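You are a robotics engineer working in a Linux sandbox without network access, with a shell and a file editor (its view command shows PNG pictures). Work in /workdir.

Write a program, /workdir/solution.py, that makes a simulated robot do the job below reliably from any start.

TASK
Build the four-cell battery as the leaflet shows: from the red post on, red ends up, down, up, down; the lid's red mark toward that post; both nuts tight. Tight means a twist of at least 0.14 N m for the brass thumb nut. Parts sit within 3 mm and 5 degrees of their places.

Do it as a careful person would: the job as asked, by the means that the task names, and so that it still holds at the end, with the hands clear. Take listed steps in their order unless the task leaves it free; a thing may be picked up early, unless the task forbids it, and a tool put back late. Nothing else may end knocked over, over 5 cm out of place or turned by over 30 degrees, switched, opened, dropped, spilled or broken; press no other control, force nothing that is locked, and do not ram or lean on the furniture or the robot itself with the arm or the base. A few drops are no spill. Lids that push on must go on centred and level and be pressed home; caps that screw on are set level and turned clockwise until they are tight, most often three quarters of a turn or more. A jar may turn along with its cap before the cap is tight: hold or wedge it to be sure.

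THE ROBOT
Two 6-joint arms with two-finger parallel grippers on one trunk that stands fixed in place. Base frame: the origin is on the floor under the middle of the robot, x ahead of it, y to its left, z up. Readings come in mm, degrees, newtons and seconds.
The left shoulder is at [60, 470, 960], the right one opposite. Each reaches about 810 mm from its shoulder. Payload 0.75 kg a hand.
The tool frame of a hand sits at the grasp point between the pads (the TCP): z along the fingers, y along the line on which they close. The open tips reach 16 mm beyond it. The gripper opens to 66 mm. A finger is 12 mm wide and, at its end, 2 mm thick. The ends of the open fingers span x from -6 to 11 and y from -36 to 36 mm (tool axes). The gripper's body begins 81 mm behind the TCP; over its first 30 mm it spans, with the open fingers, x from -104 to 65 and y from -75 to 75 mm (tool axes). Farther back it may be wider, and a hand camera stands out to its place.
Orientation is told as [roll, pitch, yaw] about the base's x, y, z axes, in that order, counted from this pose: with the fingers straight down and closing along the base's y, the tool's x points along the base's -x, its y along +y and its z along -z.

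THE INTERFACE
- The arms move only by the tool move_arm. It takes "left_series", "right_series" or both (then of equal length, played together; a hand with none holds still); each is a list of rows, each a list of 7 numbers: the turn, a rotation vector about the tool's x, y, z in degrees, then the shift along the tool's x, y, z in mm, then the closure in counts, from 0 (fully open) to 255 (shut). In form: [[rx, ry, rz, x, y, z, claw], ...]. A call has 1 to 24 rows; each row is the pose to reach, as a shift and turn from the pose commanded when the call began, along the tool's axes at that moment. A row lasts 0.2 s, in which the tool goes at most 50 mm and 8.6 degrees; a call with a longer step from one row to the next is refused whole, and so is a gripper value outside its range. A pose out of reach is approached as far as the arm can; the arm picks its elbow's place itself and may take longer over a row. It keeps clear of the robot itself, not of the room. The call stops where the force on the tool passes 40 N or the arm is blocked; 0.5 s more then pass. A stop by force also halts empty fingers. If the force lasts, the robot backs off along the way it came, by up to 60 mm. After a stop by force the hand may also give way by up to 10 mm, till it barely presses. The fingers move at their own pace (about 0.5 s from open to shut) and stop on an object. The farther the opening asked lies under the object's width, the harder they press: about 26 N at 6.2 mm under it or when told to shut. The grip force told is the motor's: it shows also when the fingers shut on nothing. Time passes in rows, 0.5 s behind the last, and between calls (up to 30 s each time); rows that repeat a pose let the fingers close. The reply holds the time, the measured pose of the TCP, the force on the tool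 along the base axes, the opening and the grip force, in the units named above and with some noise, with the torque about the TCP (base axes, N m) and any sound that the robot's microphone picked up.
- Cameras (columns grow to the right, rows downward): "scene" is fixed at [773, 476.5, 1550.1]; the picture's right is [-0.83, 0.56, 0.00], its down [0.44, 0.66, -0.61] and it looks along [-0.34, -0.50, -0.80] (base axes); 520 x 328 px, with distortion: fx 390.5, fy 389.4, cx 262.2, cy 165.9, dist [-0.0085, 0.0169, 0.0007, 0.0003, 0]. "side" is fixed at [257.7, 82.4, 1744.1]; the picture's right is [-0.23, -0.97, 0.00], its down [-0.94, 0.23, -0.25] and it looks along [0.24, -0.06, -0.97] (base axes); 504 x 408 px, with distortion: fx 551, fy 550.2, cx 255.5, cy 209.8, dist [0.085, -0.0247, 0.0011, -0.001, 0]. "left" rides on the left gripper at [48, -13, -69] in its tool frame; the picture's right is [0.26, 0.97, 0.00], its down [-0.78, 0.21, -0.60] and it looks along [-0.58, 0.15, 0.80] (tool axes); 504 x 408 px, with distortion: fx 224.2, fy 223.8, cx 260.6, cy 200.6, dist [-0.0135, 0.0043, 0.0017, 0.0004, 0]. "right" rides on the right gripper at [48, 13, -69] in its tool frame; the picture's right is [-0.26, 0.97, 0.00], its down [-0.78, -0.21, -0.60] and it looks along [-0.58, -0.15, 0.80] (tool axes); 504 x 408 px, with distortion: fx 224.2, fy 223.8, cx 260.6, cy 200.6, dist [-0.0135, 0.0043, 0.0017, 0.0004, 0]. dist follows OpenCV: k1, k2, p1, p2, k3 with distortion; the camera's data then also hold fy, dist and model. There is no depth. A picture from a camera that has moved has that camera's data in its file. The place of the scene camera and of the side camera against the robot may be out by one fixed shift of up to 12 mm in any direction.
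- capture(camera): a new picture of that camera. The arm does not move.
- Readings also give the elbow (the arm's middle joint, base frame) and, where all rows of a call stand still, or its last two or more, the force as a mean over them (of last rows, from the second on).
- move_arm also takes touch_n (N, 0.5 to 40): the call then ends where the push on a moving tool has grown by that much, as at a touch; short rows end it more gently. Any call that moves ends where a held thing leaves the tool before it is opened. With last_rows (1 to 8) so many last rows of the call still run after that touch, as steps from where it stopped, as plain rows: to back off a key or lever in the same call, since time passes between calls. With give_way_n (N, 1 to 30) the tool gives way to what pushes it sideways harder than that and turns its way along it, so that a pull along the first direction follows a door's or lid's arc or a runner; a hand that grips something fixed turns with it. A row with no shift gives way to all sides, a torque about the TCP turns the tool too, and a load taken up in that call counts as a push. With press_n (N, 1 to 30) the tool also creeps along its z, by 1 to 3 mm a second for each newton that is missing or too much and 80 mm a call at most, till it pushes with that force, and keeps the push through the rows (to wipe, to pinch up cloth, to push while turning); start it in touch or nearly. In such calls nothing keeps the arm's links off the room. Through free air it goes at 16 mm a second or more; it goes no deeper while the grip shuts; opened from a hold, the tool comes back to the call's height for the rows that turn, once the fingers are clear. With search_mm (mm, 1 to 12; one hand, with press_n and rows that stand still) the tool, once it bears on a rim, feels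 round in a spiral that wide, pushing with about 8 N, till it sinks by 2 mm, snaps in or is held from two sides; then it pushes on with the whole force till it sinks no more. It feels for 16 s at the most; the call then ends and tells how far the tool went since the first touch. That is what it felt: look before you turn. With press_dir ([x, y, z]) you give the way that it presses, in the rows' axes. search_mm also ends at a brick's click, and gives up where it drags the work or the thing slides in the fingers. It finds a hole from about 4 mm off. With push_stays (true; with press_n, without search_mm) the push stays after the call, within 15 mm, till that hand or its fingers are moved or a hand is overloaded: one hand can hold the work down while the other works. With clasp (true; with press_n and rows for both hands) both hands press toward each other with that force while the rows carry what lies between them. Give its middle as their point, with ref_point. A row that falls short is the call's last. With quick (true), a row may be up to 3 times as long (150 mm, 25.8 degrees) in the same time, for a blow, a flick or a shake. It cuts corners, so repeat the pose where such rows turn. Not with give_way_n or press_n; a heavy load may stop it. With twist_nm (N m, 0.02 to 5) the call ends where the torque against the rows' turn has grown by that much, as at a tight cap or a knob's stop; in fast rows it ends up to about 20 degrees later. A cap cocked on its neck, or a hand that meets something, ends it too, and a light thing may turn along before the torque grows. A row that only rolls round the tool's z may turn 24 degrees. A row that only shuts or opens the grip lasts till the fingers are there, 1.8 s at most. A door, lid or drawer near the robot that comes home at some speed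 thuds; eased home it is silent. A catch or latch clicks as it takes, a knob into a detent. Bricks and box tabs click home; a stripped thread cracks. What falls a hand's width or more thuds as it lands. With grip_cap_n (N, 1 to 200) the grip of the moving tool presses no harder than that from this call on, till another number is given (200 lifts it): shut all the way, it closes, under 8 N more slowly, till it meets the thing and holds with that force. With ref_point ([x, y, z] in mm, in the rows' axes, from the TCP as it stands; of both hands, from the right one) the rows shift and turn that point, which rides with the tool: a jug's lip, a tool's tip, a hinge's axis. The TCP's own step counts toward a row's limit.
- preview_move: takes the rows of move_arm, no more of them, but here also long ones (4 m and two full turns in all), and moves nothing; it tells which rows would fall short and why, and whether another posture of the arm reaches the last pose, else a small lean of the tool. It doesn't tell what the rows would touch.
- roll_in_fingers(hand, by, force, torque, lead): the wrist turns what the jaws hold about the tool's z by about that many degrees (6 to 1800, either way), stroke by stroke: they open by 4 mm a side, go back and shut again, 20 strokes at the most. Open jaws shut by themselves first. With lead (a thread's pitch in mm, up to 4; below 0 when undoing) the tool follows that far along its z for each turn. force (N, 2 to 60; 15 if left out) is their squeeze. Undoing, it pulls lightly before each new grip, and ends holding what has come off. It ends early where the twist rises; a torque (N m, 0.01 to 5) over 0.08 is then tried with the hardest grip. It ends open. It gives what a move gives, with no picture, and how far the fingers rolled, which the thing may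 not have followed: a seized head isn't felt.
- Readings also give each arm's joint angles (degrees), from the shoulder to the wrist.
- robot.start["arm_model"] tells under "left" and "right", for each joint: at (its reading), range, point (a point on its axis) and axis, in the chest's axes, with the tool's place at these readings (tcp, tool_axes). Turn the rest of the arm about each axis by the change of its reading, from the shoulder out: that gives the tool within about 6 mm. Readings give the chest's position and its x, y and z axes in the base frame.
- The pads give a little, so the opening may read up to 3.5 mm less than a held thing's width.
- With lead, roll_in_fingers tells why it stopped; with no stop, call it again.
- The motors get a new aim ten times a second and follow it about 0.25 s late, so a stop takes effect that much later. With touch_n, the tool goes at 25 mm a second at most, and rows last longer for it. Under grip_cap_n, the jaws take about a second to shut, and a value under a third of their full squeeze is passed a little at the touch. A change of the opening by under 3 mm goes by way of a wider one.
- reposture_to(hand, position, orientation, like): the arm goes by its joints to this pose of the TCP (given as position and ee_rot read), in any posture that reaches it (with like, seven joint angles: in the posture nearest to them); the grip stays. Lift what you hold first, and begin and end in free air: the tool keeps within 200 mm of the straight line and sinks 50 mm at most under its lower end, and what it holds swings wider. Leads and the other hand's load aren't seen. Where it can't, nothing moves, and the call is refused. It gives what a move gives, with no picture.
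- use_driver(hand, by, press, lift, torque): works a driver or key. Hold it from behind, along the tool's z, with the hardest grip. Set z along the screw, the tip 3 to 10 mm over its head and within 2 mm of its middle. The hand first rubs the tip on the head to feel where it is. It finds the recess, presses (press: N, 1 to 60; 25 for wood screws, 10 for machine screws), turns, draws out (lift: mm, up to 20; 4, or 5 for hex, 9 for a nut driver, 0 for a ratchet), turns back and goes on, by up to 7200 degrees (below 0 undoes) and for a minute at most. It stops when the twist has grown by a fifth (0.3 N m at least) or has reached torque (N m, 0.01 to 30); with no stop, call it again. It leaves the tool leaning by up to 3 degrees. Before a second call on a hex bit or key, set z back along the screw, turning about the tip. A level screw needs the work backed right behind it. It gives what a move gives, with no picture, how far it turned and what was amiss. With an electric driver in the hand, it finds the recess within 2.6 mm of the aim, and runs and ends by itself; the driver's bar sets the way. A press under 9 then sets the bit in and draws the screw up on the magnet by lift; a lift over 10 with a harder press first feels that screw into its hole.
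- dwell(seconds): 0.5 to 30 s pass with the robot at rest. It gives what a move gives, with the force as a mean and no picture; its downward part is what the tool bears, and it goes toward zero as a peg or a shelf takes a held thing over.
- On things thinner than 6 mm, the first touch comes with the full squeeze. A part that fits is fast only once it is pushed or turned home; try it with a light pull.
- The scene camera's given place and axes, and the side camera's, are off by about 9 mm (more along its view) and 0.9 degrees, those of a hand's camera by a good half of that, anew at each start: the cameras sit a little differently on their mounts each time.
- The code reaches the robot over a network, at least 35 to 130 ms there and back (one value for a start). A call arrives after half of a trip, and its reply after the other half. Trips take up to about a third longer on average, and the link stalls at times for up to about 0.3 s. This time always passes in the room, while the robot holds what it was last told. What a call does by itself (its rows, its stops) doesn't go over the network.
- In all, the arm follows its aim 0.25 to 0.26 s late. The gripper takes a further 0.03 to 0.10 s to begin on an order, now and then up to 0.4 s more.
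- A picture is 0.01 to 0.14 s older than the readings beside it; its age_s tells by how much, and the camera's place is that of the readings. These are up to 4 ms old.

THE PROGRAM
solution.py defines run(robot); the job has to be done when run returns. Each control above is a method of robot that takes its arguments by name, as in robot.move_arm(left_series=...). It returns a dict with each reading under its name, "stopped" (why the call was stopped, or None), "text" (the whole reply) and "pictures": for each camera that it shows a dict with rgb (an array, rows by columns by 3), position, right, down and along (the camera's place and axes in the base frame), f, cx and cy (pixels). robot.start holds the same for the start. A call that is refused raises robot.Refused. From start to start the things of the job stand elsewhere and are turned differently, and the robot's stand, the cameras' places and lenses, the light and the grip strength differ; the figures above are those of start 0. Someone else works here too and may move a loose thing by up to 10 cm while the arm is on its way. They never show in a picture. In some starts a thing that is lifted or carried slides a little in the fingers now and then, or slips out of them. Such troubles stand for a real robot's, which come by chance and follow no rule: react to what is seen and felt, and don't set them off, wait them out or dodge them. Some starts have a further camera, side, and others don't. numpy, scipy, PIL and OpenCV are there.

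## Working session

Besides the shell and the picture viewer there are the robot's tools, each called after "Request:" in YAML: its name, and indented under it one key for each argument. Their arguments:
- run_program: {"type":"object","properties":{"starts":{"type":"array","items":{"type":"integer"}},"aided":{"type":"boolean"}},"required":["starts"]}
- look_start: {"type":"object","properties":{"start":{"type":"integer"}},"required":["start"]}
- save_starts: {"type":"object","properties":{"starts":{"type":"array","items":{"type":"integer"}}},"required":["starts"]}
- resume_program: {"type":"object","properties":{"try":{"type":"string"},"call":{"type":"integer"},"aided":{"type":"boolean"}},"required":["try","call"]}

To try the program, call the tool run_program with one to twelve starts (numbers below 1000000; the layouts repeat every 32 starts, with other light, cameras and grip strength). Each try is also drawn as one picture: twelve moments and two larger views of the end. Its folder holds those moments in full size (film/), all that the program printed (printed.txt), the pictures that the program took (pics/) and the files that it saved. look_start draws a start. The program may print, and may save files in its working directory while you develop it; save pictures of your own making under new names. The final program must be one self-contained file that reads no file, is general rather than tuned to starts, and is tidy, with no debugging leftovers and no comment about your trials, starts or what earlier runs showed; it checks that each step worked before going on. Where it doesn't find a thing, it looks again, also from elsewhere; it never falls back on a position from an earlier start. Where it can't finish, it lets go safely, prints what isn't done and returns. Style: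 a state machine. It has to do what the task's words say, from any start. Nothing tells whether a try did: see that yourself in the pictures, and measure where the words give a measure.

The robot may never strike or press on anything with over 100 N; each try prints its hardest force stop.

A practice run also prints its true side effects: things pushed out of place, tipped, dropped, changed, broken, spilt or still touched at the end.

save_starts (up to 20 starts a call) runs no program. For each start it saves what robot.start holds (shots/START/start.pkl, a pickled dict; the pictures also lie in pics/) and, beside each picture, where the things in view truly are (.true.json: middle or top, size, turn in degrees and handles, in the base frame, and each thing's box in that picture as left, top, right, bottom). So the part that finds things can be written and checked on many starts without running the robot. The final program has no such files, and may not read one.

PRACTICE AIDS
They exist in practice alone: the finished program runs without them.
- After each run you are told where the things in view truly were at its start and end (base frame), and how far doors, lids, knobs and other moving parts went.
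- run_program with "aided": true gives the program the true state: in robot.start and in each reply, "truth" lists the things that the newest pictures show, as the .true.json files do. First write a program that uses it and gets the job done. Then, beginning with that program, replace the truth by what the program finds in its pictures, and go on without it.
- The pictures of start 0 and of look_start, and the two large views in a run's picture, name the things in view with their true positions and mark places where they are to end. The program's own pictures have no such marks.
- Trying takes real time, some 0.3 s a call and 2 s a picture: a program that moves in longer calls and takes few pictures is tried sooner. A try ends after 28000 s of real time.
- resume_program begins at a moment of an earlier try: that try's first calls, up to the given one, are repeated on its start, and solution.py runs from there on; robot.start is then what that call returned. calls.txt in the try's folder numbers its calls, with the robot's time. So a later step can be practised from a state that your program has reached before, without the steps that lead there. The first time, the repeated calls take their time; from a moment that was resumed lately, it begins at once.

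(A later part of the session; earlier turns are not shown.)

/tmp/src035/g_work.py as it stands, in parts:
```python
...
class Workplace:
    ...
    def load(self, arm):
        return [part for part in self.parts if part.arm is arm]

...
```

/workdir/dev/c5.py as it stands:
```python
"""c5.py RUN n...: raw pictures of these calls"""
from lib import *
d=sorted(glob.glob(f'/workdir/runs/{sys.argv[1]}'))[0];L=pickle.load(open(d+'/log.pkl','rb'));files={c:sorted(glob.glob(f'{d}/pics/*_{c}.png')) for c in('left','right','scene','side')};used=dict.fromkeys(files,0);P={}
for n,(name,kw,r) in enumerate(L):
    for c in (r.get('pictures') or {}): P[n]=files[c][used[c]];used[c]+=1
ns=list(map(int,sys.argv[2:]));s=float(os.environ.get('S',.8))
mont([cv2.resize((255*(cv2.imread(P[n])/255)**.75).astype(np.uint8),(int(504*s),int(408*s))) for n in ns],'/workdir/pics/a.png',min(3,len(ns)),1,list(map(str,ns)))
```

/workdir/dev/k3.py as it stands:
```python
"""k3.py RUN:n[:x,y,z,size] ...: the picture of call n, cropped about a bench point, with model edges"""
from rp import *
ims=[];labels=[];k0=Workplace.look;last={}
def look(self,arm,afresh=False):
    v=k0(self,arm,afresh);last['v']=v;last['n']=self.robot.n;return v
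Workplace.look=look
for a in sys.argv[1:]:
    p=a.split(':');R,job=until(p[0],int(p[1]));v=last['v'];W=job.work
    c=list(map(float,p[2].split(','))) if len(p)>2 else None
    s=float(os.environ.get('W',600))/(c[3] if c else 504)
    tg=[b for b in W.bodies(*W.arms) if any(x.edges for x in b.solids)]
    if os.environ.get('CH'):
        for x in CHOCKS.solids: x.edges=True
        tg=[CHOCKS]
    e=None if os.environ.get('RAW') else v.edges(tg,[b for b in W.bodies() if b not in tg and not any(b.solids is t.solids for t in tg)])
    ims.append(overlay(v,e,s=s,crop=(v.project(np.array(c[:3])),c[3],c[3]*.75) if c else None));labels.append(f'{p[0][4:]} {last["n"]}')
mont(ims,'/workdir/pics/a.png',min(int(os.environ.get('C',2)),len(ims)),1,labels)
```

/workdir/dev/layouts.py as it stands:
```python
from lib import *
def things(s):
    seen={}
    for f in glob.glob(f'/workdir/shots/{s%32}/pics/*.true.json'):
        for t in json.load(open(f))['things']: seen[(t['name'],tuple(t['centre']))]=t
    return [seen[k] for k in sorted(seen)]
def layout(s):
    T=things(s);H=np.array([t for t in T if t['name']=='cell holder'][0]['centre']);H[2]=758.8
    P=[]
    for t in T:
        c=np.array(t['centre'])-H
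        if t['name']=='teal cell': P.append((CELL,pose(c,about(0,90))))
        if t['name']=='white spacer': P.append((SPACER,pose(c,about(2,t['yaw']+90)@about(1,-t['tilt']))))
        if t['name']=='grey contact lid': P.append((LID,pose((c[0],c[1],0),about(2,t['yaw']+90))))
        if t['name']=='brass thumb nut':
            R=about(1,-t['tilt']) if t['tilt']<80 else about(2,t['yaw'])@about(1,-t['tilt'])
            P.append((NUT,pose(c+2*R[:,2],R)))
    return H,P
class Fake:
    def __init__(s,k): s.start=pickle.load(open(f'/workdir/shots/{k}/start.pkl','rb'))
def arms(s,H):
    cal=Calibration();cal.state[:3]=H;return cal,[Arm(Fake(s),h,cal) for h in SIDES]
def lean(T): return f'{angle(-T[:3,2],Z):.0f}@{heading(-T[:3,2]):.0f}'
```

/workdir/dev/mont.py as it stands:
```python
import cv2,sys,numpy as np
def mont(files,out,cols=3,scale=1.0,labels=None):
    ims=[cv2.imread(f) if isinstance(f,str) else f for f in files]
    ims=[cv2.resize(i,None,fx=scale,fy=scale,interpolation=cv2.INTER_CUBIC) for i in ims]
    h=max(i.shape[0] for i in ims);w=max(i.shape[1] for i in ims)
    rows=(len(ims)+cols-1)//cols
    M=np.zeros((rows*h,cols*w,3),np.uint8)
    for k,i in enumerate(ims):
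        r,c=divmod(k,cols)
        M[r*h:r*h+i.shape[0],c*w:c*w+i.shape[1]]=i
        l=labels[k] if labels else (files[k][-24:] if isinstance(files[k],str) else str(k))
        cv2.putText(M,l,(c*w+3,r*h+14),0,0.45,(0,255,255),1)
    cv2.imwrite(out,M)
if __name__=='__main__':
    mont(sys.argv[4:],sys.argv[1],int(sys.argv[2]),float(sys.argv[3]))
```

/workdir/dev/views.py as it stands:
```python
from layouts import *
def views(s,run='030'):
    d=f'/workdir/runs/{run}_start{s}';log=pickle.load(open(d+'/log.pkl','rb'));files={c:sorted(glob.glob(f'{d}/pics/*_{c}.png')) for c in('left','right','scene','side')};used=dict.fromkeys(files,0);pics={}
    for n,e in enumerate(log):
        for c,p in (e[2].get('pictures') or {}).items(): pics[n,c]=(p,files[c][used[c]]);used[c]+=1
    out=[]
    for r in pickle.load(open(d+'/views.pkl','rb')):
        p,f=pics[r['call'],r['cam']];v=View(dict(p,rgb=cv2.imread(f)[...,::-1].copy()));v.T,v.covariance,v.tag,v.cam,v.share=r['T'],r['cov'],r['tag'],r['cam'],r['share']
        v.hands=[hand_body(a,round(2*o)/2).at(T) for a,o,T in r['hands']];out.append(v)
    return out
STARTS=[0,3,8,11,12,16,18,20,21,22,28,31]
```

```bash
cd /workdir; sed -n 52,115p runs/035_start48/out.txt | cut -c1-420; echo ------; grep -n "nut" runs/035_start34/out.txt | cut -c1-300; sed -n '/nut on the black post/,$p' runs/035_start34/out.txt | cut -c1-420 | head -40
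```

```text
  LOWER [0.2 -0.8 34.6 0.0 -0.2 -0.2] 55@-90 right q55 29 [-0.8 -0.8 28.2] 22 [-1.2 0.1 22.5] 17 [-0.1 0.1 18.2] 12 [0.2 0.3 13.0] 7 [-0.6 0.4 7.4] 1 [-0.3 0.3 0.8]
  R365:0.52 f0.80/0.3mm0d L366:0.53 f0.60/0.3mm0d sit [-0.1 -0.1 0.1 0.3 -0.2 0.1] 
#book c366 t951  holder [-1.1 -0.7 0.2]
#inspect c366 t951 nut on the red post L370:0.67 L373:0.91 -> n[-61 35 10]t32y86m1.80 
#take c373 t987  pick left 14@177 q60 L376:0.79 f0.36/0.7mm0d L378:0.77 fNO 
!!c378 take: the nut is not where it was seen

#recover c378 t1010  
#inspect c380 t1019 nut on the red post L383:0.86 L385:0.84 -> n[-63 35 11]t90y-148m1.80 
#take c385 t1039  pick right 35@-147 q64 R390:0.70 f0.74/1.2mm1d R394:0.65 f0.80/0.2mm0d R399:0.63 f0.61/0.6mm1d 
#carry c399 t1079  
#set_in c399 t1079  R403:0.80 f0.43/0.5mm3d L404:0.77 f0.63/1.0mm1d R406:0.71 f0.53/1.2mm2d L407:0.77 f0.55/0.7mm1d 
  LOWER [0.3 -0.2 16.5 0.0 0.3 -0.2] 58@-114 right q61 10 [0.4 0.2 10.8] 5 [0.6 0.5 6.5]
  R416:0.88 f0.56/1.1mm3d L417:0.83 f0.53/0.8mm1d sit [-0.1 0.9 5.1 -2.0 1.0 -0.0] 
#book c417 t1110  holder [-0.5 -0.7 0.1]
#screw_down c417 t1110  stroke left 120 38 L422:0.83 f0.53/0.2mm0d L428:0.82 f0.60/0.3mm0d 119 119 119 119 119 119 119 119 119 119 119 L500:0.68 f0.52/0.7mm0d sit [-0.2 0.3 1.3 0.4 0.2 0.0] L503:0.84 f0.49/0.6mm0d L505:0.81 f0.64/0.1mm0d 119 119 120 119 119 119 119 118 119 13S 34 10S 34 40 34 12S 34 13S L605:0.76 f0.46/0.6mm1d sit [0.4 -0.4 -0.1 0.3 0.7 0.0] 
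#inspect c605 t1576 nut on the black post L608:0.89 L610:0.91 -> n[-121 -7 -4]t0y-38m1.60 
#take c610 t1595  pick right 20@-127 q73 R614:0.87 f0.65/0.8mm0d R619:0.87 f0.48/0.2mm0d R623:0.90 f0.64/2.6mm2d 
#carry c623 t1624  
#set_in c623 t1624  R627:0.57 f0.62/0.1mm1d L628:0.64 f0.46/2.0mm1d R632:0.54 f0.52/1.5mm0d L633:0.71 f0.39/1.5mm1d 
  LOWER [0.7 0.5 19.9 0.4 -0.3 -0.1] 25@-133 right q58 14 [-0.6 -0.5 11.7] 6 [-0.1 -0.1 5.4]
  R641:0.59 f0.45/7.7mm1d L642:0.74 f0.51/6.1mm2d NOSIT [-1.2 -1.0 -5.1 0.5 -3.3 -0.0] 
!!c642 set_in: the nut on the black post is not seen in its seat

#recover c642 t1656  
#inspect c645 t1667 nut on the black post R648:0.52 R651:0.63 NOSIT [-0.3 -2.9 -3.1 0.8 0.8 0.0] -> n[0 -63 89]t1y-46m1.60 
#take c651 t1684  pick right 69@-173 q86 R656:0.68 f0.44/3.0mm0d R659:0.63 f0.54/0.1mm0d R664:0.60 f0.53/1.7mm1d 
#carry c664 t1718  
#set_in c664 t1718  R669:0.54 f0.54/0.5mm1d L670:0.18 f0.48/0.4mm0d R673:0.67 f0.60/0.5mm1d L674:0.24 f0.51/0.7mm0d 
  LOWER [-0.7 0.5 17.2 -0.1 0.3 0.3] 69@-98 right q81 11 [-1.0 0.1 11.3] 5 [0.7 -0.1 5.6]
  R682:0.62 f0.36/7.6mm0d L683:0.00 f0.70/5.8mm1d NOSIT [-0.4 -0.3 -5.4 -1.3 0.3 -0.0] 
!!c683 set_in: the nut on the black post is not seen in its seat

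#recover c683 t1755  
#inspect c686 t1767 nut on the black post R689:0.64 R691:0.55 NOSIT [-0.7 -0.8 -5.0 -0.7 -1.6 -0.0] -> n[-1 -60 87]t2y157m1.60 
#take c691 t1781  pick left 77@157 q71 L696:0.79 f0.96/1.4mm0d L699:0.82 f0.96/0.4mm0d L707:0.44 L708:0.53 
#carry c708 t1816  
#set_in c708 t1816  L712:0.48 f0.44/1.4mm2d R713:0.33 fNO L716:0.50 
!!c716 set_in: the nut and the holder are not seen as they should be

#recover c716 t1837  L720:0.33 
#carry c720 t1846  
#set_in c720 t1846  L724:0.11 f0.47/1.9mm3d R725:0.35 fNO L727:0.63 
!!c727 set_in: the nut and the holder are not seen as they should be

#recover c727 t1866  L731:0.39 
#carry c731 t1875  
#regrasp c731 t1875  L734:0.83 fNO L735:0.64 
#inspect c743 t1905 nut on the black post L746:0.67 L749:0.88 -> n[-65 33 11]t90y-95m1.60 
#take c749 t1927  pick right 26@-111 q52 R753:0.73 f0.69/2.0mm0d R757:0.67 f0.75/0.3mm0d R761:0.69 f0.87/2.5mm1d 
#carry c761 t1958  
#set_in c761 t1958  R765:0.84 f0.86/0.8mm1d L766:0.86 f0.73/0.6mm1d R768:0.71 f0.77/0.7mm1d L769:0.84 f0.91/0.7mm0d 
  LOWER [-0.2 -0.5 17.3 0.1 0.1 0.0] 67@179 right q77 11 [0.0 0.1 11.9] 6 [1.7 -1.6 5.1]
  R777:0.71 f0.66/0.5mm1d L778:0.84 f0.65/0.7mm0d sit [0.2 -0.2 4.8 -0.1 0.6 0.0] 
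#book c778 t1991  holder [0.5 1.1 -0.3]
#screw_down c778 t1991  stroke right 115 45 R783:0.69 f0.53/0.3mm0d R787:0.68 f0.53/0.3mm0d 114 115 114 114 115 115 115 115 114 114 114 R853:0.37 f0.70/1.4mm2d sit [0.1 -1.5 2.2 -1.3 0.9 0.0] R856:0.61 f0.55/0.5mm0d R858:0.64 f0.52/0.6mm0d 114 114 114 114 114 114 114 114 114 30S 34 21S 34 39 34 22S 34 23S R958:0.44 f0.52/1.5mm1d sit [-1.3 -1.5 -0.1 0.7 -0.3 0.0] 
#screw_down c958 t2454  stroke left 120 38 L962:0.69 f0.45/1.6mm0d L968:0.66 f0.64/0.2mm0d 11S 34 8S 34 9S L1010:0.60 f0.56/0.5mm1d sit [-0.8 -1.1 0.2 0.0 1.0 0.0] 
#review c1010 t2543  L1013:0.94 sit [-0.3 0.3 -0.2 -0.2 0.2 0.0] sit [0.1 0.3 0.0 0.2 -0.2 0.2] sit [-1.3 -0.5 -0.1 0.5 -1.0 -0.0] sit [-0.5 0.2 0.0 -0.1 0.1 0.0] sit [-0.7 -0.0 -1.0 0.7 -0.4 0.0] sit [-0.3 -0.3 -0.4 0.1 -0.3 0.0] sit [-0.7 0.1 -0.1 -0.6 0.1 -0.0] sit [-1.3 0.2 -0.7 0.6 -0.1 0.0] 
#clear c1013 t2549  
#report c1014 t2554  The battery is built and both nuts are tight.
------
50:#inspect c311 t815 nut on the red post R316:0.91 R319:0.78 -> n[-73 -41 9]t0y15m1.85 
58:#inspect c552 t1398 nut on the black post R556:0.83 R558:0.71 -> n[-112 -11 -1]t180y33m1.66 
63:!!c597 set_in: the nut and the holder are not seen as they should be
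70:!!c616 set_in: the nut on the black post is not seen in its seat
73:#inspect c618 t1552 nut on the black post R620:0.96 R622:0.54 
74:!!c622 -> n[-0 -61 97]t0y80m1.66 inspect: the nut is not where it was seen
78:#inspect c629 t1592 nut on the black post R632:0.80 R635:0.77 -> n[-40 -58 9]t0y7m1.51 
86:!!c953 screw_down: the nut on the black post is not seen to be tight
90:#inspect c1022 t2447 nut on the black post R1025:0.59 R1027:0.28 sit [0.2 -1.4 0.5 -1.2 0.5 -0.0] -> n[0 -62 93]t1y66m1.51 
93:!!c1191 screw_down: the nut on the black post is not seen to be tight
96:#inspect c1192 t2758 nut on the black post R1195:0.56 R1197:0.43 sit [0.7 -0.8 0.8 -1.5 0.8 -0.0] -> n[1 -62 93]t2y61m1.51 
102:#inspect c1284 t2929 nut on the black post R1287:0.69 R1290:0.34 sit [1.7 1.9 0.6 0.1 0.4 -0.0] -> n[2 -60 93]t0y-16m1.51 
105:!!c1451 screw_down: the nut on the black post is not seen to be tight
108:#inspect c1452 t3242 nut on the black post R1455:0.65 R1458:0.40 sit [0.7 -0.1 1.1 -1.1 1.5 -0.0] -> n[1 -61 93]t2y35m1.51 
114:#inspect c1607 t3535 nut on the black post R1610:0.47 R1613:0.52 sit [1.9 0.4 1.2 -1.8 0.6 0.0] -> n[3 -61 93]t2y71m1.51 
117:!!c1777 screw_down: the nut on the black post is not seen to be tight
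120:#inspect c1778 t3865 nut on the black post R1781:0.66 R1784:0.40 sit [0.3 1.1 -0.2 -0.5 -0.3 0.0] -> n[1 -59 92]t1y126m1.51 
125:#report c1828 t3981  The battery is built and both nuts are tight.
#inspect c552 t1398 nut on the black post R556:0.83 R558:0.71 -> n[-112 -11 -1]t180y33m1.66 
#take c558 t1420  pick right 0@-147 q85 R561:0.77 f0.67/0.9mm0d R563:0.79 f0.57/0.3mm0d R567:0.80 f0.50/0.5mm0d 
#carry c567 t1449  R570:0.74 f0.85/0.8mm0d L573:0.86 f0.52/1.2mm0d L575:0.86 f0.37/1.3mm0d L590:0.90 fNO L591:0.90 
#carry c591 t1493  
#set_in c591 t1493  L596:0.52 fNO R597:0.71 fNO 
!!c597 set_in: the nut and the holder are not seen as they should be

#recover c597 t1509  L599:0.58 
#carry c599 t1514  
#set_in c599 t1514  L603:0.29 f0.53/0.9mm0d R604:0.81 fNO L606:0.26 f0.60/0.2mm1d R607:0.78 fNO 
  LOWER [-0.4 -0.1 15.0 0.6 -0.0 -0.2] 64@150 left q47 9 [-0.3 -2.2 10.9] 6 [0.1 -1.6 4.3]
  L615:0.60 fNO R616:0.84 fNO 
!!c616 set_in: the nut on the black post is not seen in its seat

#recover c616 t1542  
#inspect c618 t1552 nut on the black post R620:0.96 R622:0.54 
!!c622 -> n[-0 -61 97]t0y80m1.66 inspect: the nut is not where it was seen

#recover c622 t1566  
#survey c623 t1570  L626:0.85 R629:0.87 n[-40 -55 9]t0y-86m1.22 
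#inspect c629 t1592 nut on the black post R632:0.80 R635:0.77 -> n[-40 -58 9]t0y7m1.51 
#take c635 t1622  pick right 10@180 q88 R639:0.77 f0.64/0.6mm0d R641:0.75 f0.62/0.2mm0d R645:0.82 f0.59/1.5mm1d 
#carry c645 t1654  
#set_in c645 t1654  R649:0.75 f0.49/0.6mm1d L650:0.48 f0.55/1.5mm1d R652:0.61 f0.58/0.7mm0d L653:0.54 f0.56/0.9mm1d 
  LOWER [-0.1 -0.1 18.7 0.1 0.0 0.0] 11@-145 right q78 13 [0.2 1.4 12.7] 7 [0.4 -0.2 6.8]
  R661:0.71 f0.45/1.3mm0d L662:0.67 f0.69/0.5mm1d sit [-1.4 -0.7 4.6 0.2 -0.4 0.0] 
#book c662 t1683  holder [1.3 0.6 -0.2]
#screw_down c662 t1683  stroke right 180 0 R667:0.79 f0.60/1.4mm0d R669:0.77 f0.59/0.2mm0d 180 180 180 180 180 180 180 R716:0.74 f0.77/0.6mm2d sit [-0.6 -1.1 2.5 -1.4 -0.8 0.0] R719:0.70 f0.63/0.9mm0d R721:0.67 f0.61/0.2mm0d 180 180 180 180 179 39S 33 26S 33 2S 33 27S 33 28S 33 1S 33 1S R817:0.72 f0.64/1.3mm0d sit [-0.2 -1.8 2.0 0.3 0.3 -0.0] R819:0.83 f0.61/0.4mm0d R823:0.78 f0.67/0.3mm0d 2S 32 1S 33 38 33 2S 33 38 
!!c953 screw_down: the nut on the black post is not seen to be tight

#recover c953 t2310  
#screw_down c954 t2315  stroke right 125 38 R956:0.76 f0.50/0.5mm0d R958:0.81 f0.55/0.5mm0d 1S 34 38 34 4S 34 39 34 5S 34 5S R1022:0.93 f0.53/0.4mm0d sit [0.2 -2.2 0.8 0.4 -0.1 0.0] 
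#inspect c1022 t2447 nut on the black post R1025:0.59 R1027:0.28 sit [0.2 -1.4 0.5 -1.2 0.5 -0.0] -> n[0 -62 93]t1y66m1.51 
#book c1027 t2466  holder [-0.2 0.1 0.0]
#screw_down c1027 t2466  stroke right 180 0 R1030:0.87 f0.62/0.8mm0d R1032:0.77 f0.66/0.2mm0d 2S 34 4S 34 4S R1059:0.81 f0.61/1.1mm0d sit [-0.1 -1.2 2.1 0.3 0.2 -0.0] R1061:0.91 f0.63/0.4mm0d R1064:0.79 f0.66/0.2mm0d 3S 34 6S 35 5S R1092:0.91 f0.64/0.8mm0d sit [-0.2 -1.7 3.2 0.1 0.1 -0.0] R1094:0.91 f0.65/0.1mm0d R1098:0.79 f0.65/0.3mm0d 4S 35 4S 35 5S R1126:0.90 f0.65/0.5mm0d sit [0.1 -1.7 3.6 -0.1 -0.2 0.0] R1128:0
!!c1191 screw_down: the nut on the black post is not seen to be tight

#recover c1191 t2752  
#inspect c1192 t2758 nut on the black post R1195:0.56 R1197:0.43 sit [0.7 -0.8 0.8 -1.5 0.8 -0.0] -> n[1 -62 93]t2y61m1.51 
#book c1197 t2775  holder [0.4 -0.2 -0.0]
```

```bash
cd /workdir/dev; export OMP_NUM_THREADS=1; cat tr2.py; python3 tr2.py 035_start34 556 630 nut 2>&1 | cut -c1-200 | tail -40
```

```text
from lib import *
L=pickle.load(open(f'/workdir/runs/{sys.argv[1]}/log.pkl','rb'))
H=np.array([t for t in L[0][2]['truth'] if t['name']=='cell holder'][0]['centre']);H[2]=758.8;last=None
for n in range(int(sys.argv[2]),min(len(L),int(sys.argv[3]))):
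    name,kw,r=L[n]
    s=' '.join(f"{x['name'].split()[-1]}{(np.array(x['centre'])-H).round().astype(int).tolist()}y{x['yaw']:.0f}t{x['tilt']}" for x in r.get('truth') or [] if any(k in x['name'] for k in sys.argv[4:]))
    h='left' if 'left_series' in kw or kw.get('camera')=='left' else 'right'
    if s!=last: print(n,name[:3],h[0],r.get(h+'_opening'),s,(r.get('stopped') or '')[:50])
    last=s
556 cap r None nut[-113, -11, -2]y156t0 nut[-1, 61, 90]y112t0 
565 mov r 20.1 nut[-113, -11, -2]y155t0 nut[-1, 61, 90]y112t0 
566 mov r 20.1 nut[-113, -11, 25]y156t0 nut[-1, 61, 90]y112t0 
568 mov r 20.1 nut[-79, 90, 115]y-107t62 nut[-1, 61, 90]y112t0 
569 mov r 20.1 nut[-52, 130, 77]y-99t61 nut[-1, 61, 90]y112t0 
570 cap r None nut[-52, 130, 77]y-100t61 nut[-1, 61, 90]y112t0 
571 mov l 33.8 nut[-52, 132, 79]y-99t61 nut[-1, 61, 90]y112t0 
572 mov l 33.8 nut[-51, 132, 79]y-99t61 nut[-1, 61, 90]y112t0 
574 mov l 33.8 nut[-51, 132, 80]y-99t61 nut[-1, 61, 90]y112t0 
579 mov l 20.1 nut[-52, 133, 80]y-100t61 nut[-1, 61, 90]y112t0 
580 mov r 29.3 nut[-52, 133, 81]y-101t61 nut[-1, 61, 90]y112t0 
583 mov r 29.3 nut[-50, 133, 81]y-100t62 nut[-1, 61, 90]y112t0 
584 mov r 29.3 nut[-51, 133, 80]y-100t62 nut[-1, 61, 90]y112t0 
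588 mov r 29.3 nut[-51, 133, 81]y-100t62 nut[-1, 61, 90]y112t0 
592 mov l 20.1 nut[-34, -17, 161]y-57t157 nut[-1, 61, 90]y112t0 nut[301, -190, 188]y-90t0 
593 mov l 20.1 nut[-34, -16, 159]y-57t157 nut[-1, 61, 90]y112t0 nut[301, -190, 188]y-90t0 
600 mov l 20.1 nut[-13, -56, 136]y-34t173 nut[-1, 61, 90]y112t0 nut[301, -190, 188]y-90t0 
601 mov r 66.1 nut[-13, -56, 137]y-33t174 nut[-1, 61, 90]y112t0 nut[301, -190, 188]y-90t0 
605 mov l 20.1 nut[-15, -58, 114]y-34t173 nut[-1, 61, 90]y112t0 nut[301, -190, 188]y-90t0 
606 cap l None nut[-15, -58, 114]y-33t173 nut[-1, 61, 90]y112t0 nut[301, -190, 188]y-90t0 
608 mov l 20.1 nut[-15, -57, 108]y-33t173 nut[-1, 61, 90]y112t0 nut[301, -190, 188]y-90t0 
609 mov l 20.1 nut[-15, -59, 104]y-33t173 nut[-1, 61, 90]y112t0 nut[301, -190, 188]y-90t0 
610 mov l 20.1 nut[-14, -58, 98]y-34t173 nut[-1, 61, 90]y112t0 nut[301, -190, 188]y-90t0 
611 mov l 29.3 nut[-41, -58, 7]y-145t0 nut[-1, 61, 90]y112t0 nut[301, -190, 188]y-90t0 
618 mov r 66.1 nut[-41, -58, 7]y-145t0 nut[-1, 61, 90]y112t0 
619 mov r 66.1 nut[-41, -58, 7]y-145t0 nut[-1, 61, 90]y112t0 nut[301, -190, 188]y-90t0 
623 mov r 66.1 nut[-41, -58, 7]y-145t0 nut[-1, 61, 90]y112t0 
628 mov r 66.1 nut[-41, -58, 7]y-145t0 nut[-1, 61, 90]y112t0 nut[301, -190, 188]y-90t0 
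```

```bash
cd /workdir/dev; export OMP_NUM_THREADS=1; S=0.8 python3 c5.py 035_start34 570 573 575 590 591 596 597 603 604 615 616 620
```

```text
(no output)
```

View /workdir/pics/a.png

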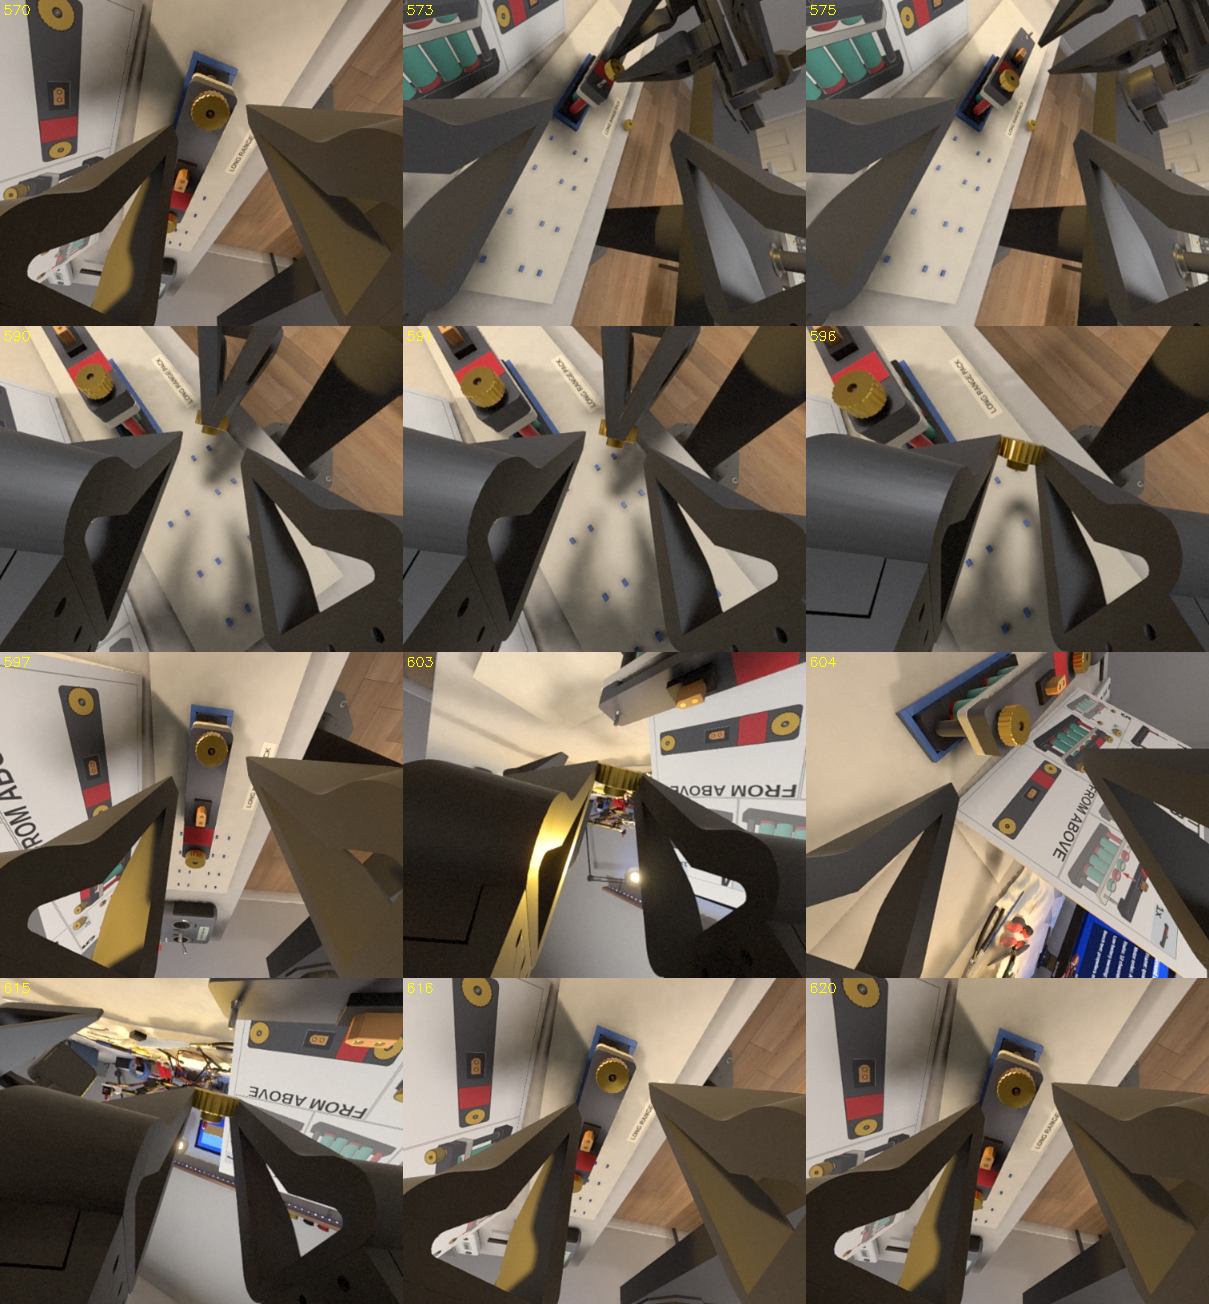

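```bash
cd /workdir/dev; export OMP_NUM_THREADS=1; cat replay.py | head -60; ls ../runs/035_start34/pics | wc -l;  ls ../runs/035_start34/pics | head -5; ls ../runs/035_start34/pics | tail -5; RAW=1 C=4 W=330 python3 k3.py 035_start34:556:-113,-11,-2,90 035_start34:558:-113,-11,-2,90 035_start48:608:-121,-7,-4,90 035_start48:610:-121,-7,-4,90
```

```text
from lib import *
class End(BaseException): pass
class Replay:
    class Refused(Exception): pass
    def __init__(s,run,strict=False):
        s.dir=sorted(glob.glob(f'/workdir/runs/{run}') or glob.glob(f'/workdir/runs/{run}*'))[0];s.log=pickle.load(open(s.dir+'/log.pkl','rb'));s.n=0;s.strict=strict
        s.files={c:sorted(glob.glob(f'{s.dir}/pics/*_{c}.png')) for c in('left','right','scene','side')};s.used={c:0 for c in s.files}
        s.start=s.fill(s.log[0][2])
    def fill(s,r):
        for c,p in (r.get('pictures') or {}).items():
            s.file=s.files[c][s.used[c]];p['rgb']=cv2.imread(s.file)[...,::-1].copy();s.used[c]+=1
        return r
    def __getattr__(s,name):
        def call(**kw):
            s.n+=1
            if s.n>=len(s.log) or s.log[s.n][0]!=name: raise End()
            return s.fill(s.log[s.n][2])
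        return call
490
000_left.json
000_left.png
000_right.json
000_right.png
000_scene.json
986_right.png
988_right.json
988_right.png
990_right.json
990_right.png
```

```bash
cd /workdir/dev; export OMP_NUM_THREADS=1; grep -l "pics/\*_" *.py; sed -i "s#sorted(glob.glob(f'{s.dir}/pics/\*_{c}.png'))#sorted(glob.glob(f'{s.dir}/pics/*_{c}.png'),key=lambda f:int(f.split('/')[-1].split('_')[0]))#" replay.py; sed -i "s#sorted(glob.glob(f'{d}/pics/\*_{c}.png'))#sorted(glob.glob(f'{d}/pics/*_{c}.png'),key=lambda f:int(f.split('/')[-1].split('_')[0]))#" c5.py; RAW=1 C=4 W=330 python3 k3.py 035_start34:556:-113,-11,-2,90 035_start34:558:-113,-11,-2,90 035_start48:608:-121,-7,-4,90 035_start48:610:-121,-7,-4,90
```

```text
c5.py
lib.py
replay.py
views.py
```

View /workdir/pics/a.png

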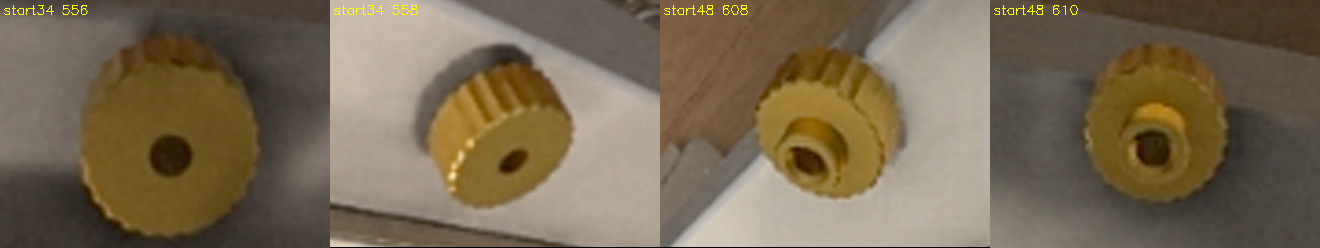

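```bash
cd /workdir/dev; export OMP_NUM_THREADS=1; sed -i "s#sorted(glob.glob(f'{d}/pics/\*_{c}.png'))#sorted(glob.glob(f'{d}/pics/*_{c}.png'),key=lambda f:int(f.split('/')[-1].split('_')[0]))#" lib.py views.py; C=3 W=430 python3 k3.py 035_start34:570 035_start34:575 035_start34:590 035_start34:596 035_start34:597 035_start34:603 035_start34:604 035_start34:606 035_start34:607
```

```text
(no output)
```

View /workdir/pics/a.png

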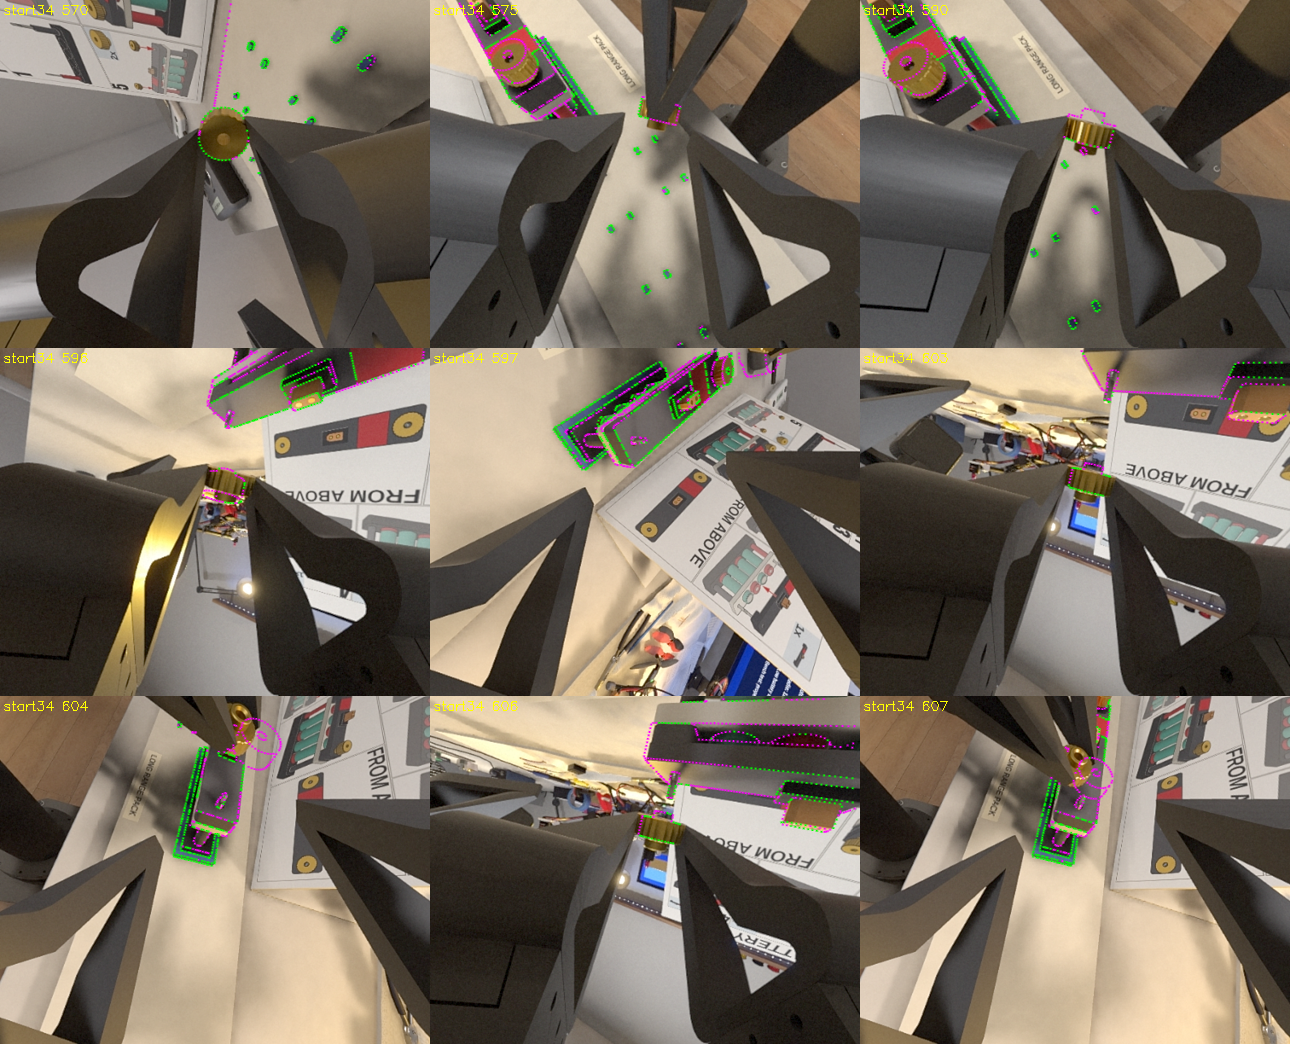

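```bash
cd /workdir/dev; export OMP_NUM_THREADS=1; cat lib.py; ls ../runs | tr '\n' ' '; python3 - <<'E'
import pickle,glob
L=pickle.load(open('/workdir/runs/035_start48/log.pkl','rb'))
for t in L[608][2]['truth']: print(t)
E
grep -c "fNO" ../runs/03[45]*/out.txt
```

```text
import sys,glob,pickle,json,time,os
sys.path.insert(0,'/workdir/dev')
from mont import mont
for f in sorted(glob.glob('/workdir/src/*.py')):
    exec(compile(open(f).read(),f,'exec'))
np.set_printoptions(precision=2,suppress=True,linewidth=170)
def overlay(view,edges=None,s=2,gamma=.7,crop=None,reach=2.0):
    im=cv2.resize((255*(view.rgb/255)**gamma).astype(np.uint8)[...,::-1],None,fx=s,fy=s,interpolation=cv2.INTER_CUBIC)
    for e in (edges if isinstance(edges,list) else [edges]):
      if e is not None and len(e):
        o,q=view.match(e,reach)
        for (u,v),oo,qq in zip(e.uv,o,q):
            cv2.circle(im,(int((u+.5)*s*16-8),int((v+.5)*s*16-8)),12 if s>1.2 else 7,(0,255,0) if abs(oo)<1 and qq>.2 else (255,0,255),-1,cv2.LINE_AA,4)
    if crop is not None:
        c,w,h=crop;x0=int(np.clip(c[0]-w/2,0,view.size[0]-w));y0=int(np.clip(c[1]-h/2,0,view.size[1]-h))
        im=im[int(y0*s):int((y0+h)*s),int(x0*s):int((x0+w)*s)]
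    return im
def render(view,bodies):
    u,v=np.meshgrid(np.arange(view.size[0]),np.arange(view.size[1]))
    d,c,o=view.trace(bodies,np.c_[u.ravel(),v.ravel()].astype(float))
    return c.reshape(view.size[1],view.size[0],3).astype(np.uint8)[...,::-1].copy()
def oldpics(run):
    return [e for e in pickle.load(open(f'/workdir/runs/{run}/log.pkl','rb')) if e['kind']=='pic']
def rpy(r): return Rotation.from_euler('xyz',r,degrees=True).as_matrix()@DOWN
def loadpic(f):
    p=json.load(open(f[:-4]+'.json'));p['rgb']=cv2.imread(f)[...,::-1].copy();return p
def runpics(run,cam):
    return [loadpic(f) for f in sorted(glob.glob(f'/workdir/runs/{run}/pics/*_{cam}.png'))]
003_start1 004_start4 004_start7 005_start7 006_start1 006_start24 007_start7 008_start1 009_start1 010_start1 010_start7 011_start19 012_start1 013_start1 014_start1 015_start1 016_start1 017_start1 018_start6 018_start9 019_start1 019_start6 019_start9 020_start9 021_start9 022_start9 023_start9 024_start9 025_start9 026_start9 027_start1 027_start19 027_start24 027_start6 028_start1 029_start1 030_start0 030_start11 030_start12 030_start16 030_start18 030_start20 030_start21 030_start22 030_start28 030_start3 030_start31 030_start8 031_start0 031_start11 031_start12 031_start16 031_start20 031_start21 031_start22 031_start28 031_start3 031_start30 031_start31 031_start8 032_start8 033_start10 033_start12 033_start14 033_start20 033_start21 033_start22 033_start26 033_start28 033_start3 033_start30 033_start63 033_start8 034_start10 034_start28 034_start3 035_start32 035_start34 035_start36 035_start37 035_start39 035_start43 035_start45 035_start47 035_start48 035_start49 035_start50 035_start59 {'name': 'teal cell', 'centre': [534.0, -26.0, 799.0], 'size': [21.0, 21.0, 70.0], 'yaw': -7.0, 'tilt': 180, 'foot_top_z':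 [764.0, 834.0]}
{'name': 'teal cell', 'centre': [534.0, 23.0, 799.0], 'size': [21.0, 21.0, 70.0], 'yaw': -180.0, 'tilt': 180, 'foot_top_z': [764.0, 834.0]}
{'name': 'teal cell', 'centre': [534.0, -2.0, 799.0], 'size': [21.0, 21.0, 70.0], 'yaw': 0.0, 'tilt': 0, 'foot_top_z': [764.0, 834.0]}
{'name': 'teal cell', 'centre': [534.0, 47.0, 799.0], 'size': [21.0, 21.0, 70.0], 'yaw': -23.0, 'tilt': 0, 'foot_top_z': [764.0, 834.0]}
{'name': 'white spacer', 'centre': [534.0, 10.0, 823.0], 'size': [144.0, 32.0, 8.0], 'yaw': -91.0, 'tilt': 0, 'foot_top_z': [819.0, 827.0]}
{'name': 'grey contact lid', 'centre': [535.0, 10.0, 842.0], 'size': [144.0, 32.0, 30.0], 'yaw': -91.0, 'tilt': 0, 'foot_top_z': [827.0, 857.0]}
{'name': 'brass thumb nut', 'centre': [413.0, 3.0, 757.0], 'size': [22.0, 21.0, 14.0], 'yaw': 81.0, 'tilt': 180, 'foot_top_z': [750.0, 764.0]}
{'name': 'brass thumb nut', 'centre': [535.0, 71.0, 849.0], 'size': [22.0, 21.0, 14.0], 'yaw': 47.0, 'tilt': 0, 'foot_top_z': [842.0, 856.0]}
{'name': 'cream pack board', 'centre': [525.0, 10.0, 758.0], 'size': [580.0, 150.0, 17.0], 'yaw': -90.0, 'tilt': 0, 'foot_top_z': [750.0, 767.0]}
{'name': 'cell holder', 'centre': [535.0, 10.0, 807.0], 'size': [144.0, 32.0, 96.0], 'yaw': -90.0, 'tilt': 0, 'foot_top_z': [759.0, 855.0]}
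{'name': 'cell leaflet', 'centre': [705.0, 40.0, 883.0], 'size': [420.0, 193.0, 265.0], 'yaw': -90.0, 'tilt': 0, 'foot_top_z': [750.0, 1015.0]}
{'name': 'roll stick', 'centre': [545.0, 402.0, 816.0], 'handles': [[545.0, 402.0, 821.0]], 'moves': 'turns', 'axis': [1.0, 0.0, 0.0], 'pivot': [545.0, 402.0, 788.0], 'now': -0.0, 'shut_open': [-25.0, 25.0]}
{'name': 'transmitter power button', 'centre': [545.0, 450.0, 792.0], 'handles': [[545.0, 450.0, 794.0]], 'moves': 'slides', 'axis': [0.0, 0.0, -1.0], 'now': -0.0, 'shut_open': [0.0, 2.0]}
{'name': 'radio transmitter', 'centre': [567.0, 450.0, 771.0], 'size': [180.0, 215.0, 42.0], 'yaw': -90.0, 'tilt': 0, 'foot_top_z': [750.0, 792.0]}
../runs/034_start10/out.txt:1
../runs/034_start28/out.txt:2
../runs/034_start3/out.txt:2
../runs/035_start32/out.txt:3
../runs/035_start34/out.txt:5
../runs/035_start36/out.txt:0
../runs/035_start37/out.txt:1
../runs/035_start39/out.txt:0
../runs/035_start43/out.txt:0
../runs/035_start45/out.txt:0
../runs/035_start47/out.txt:1
../runs/035_start48/out.txt:4
../runs/035_start49/out.txt:5
../runs/035_start50/out.txt:1
../runs/035_start59/out.txt:3
```

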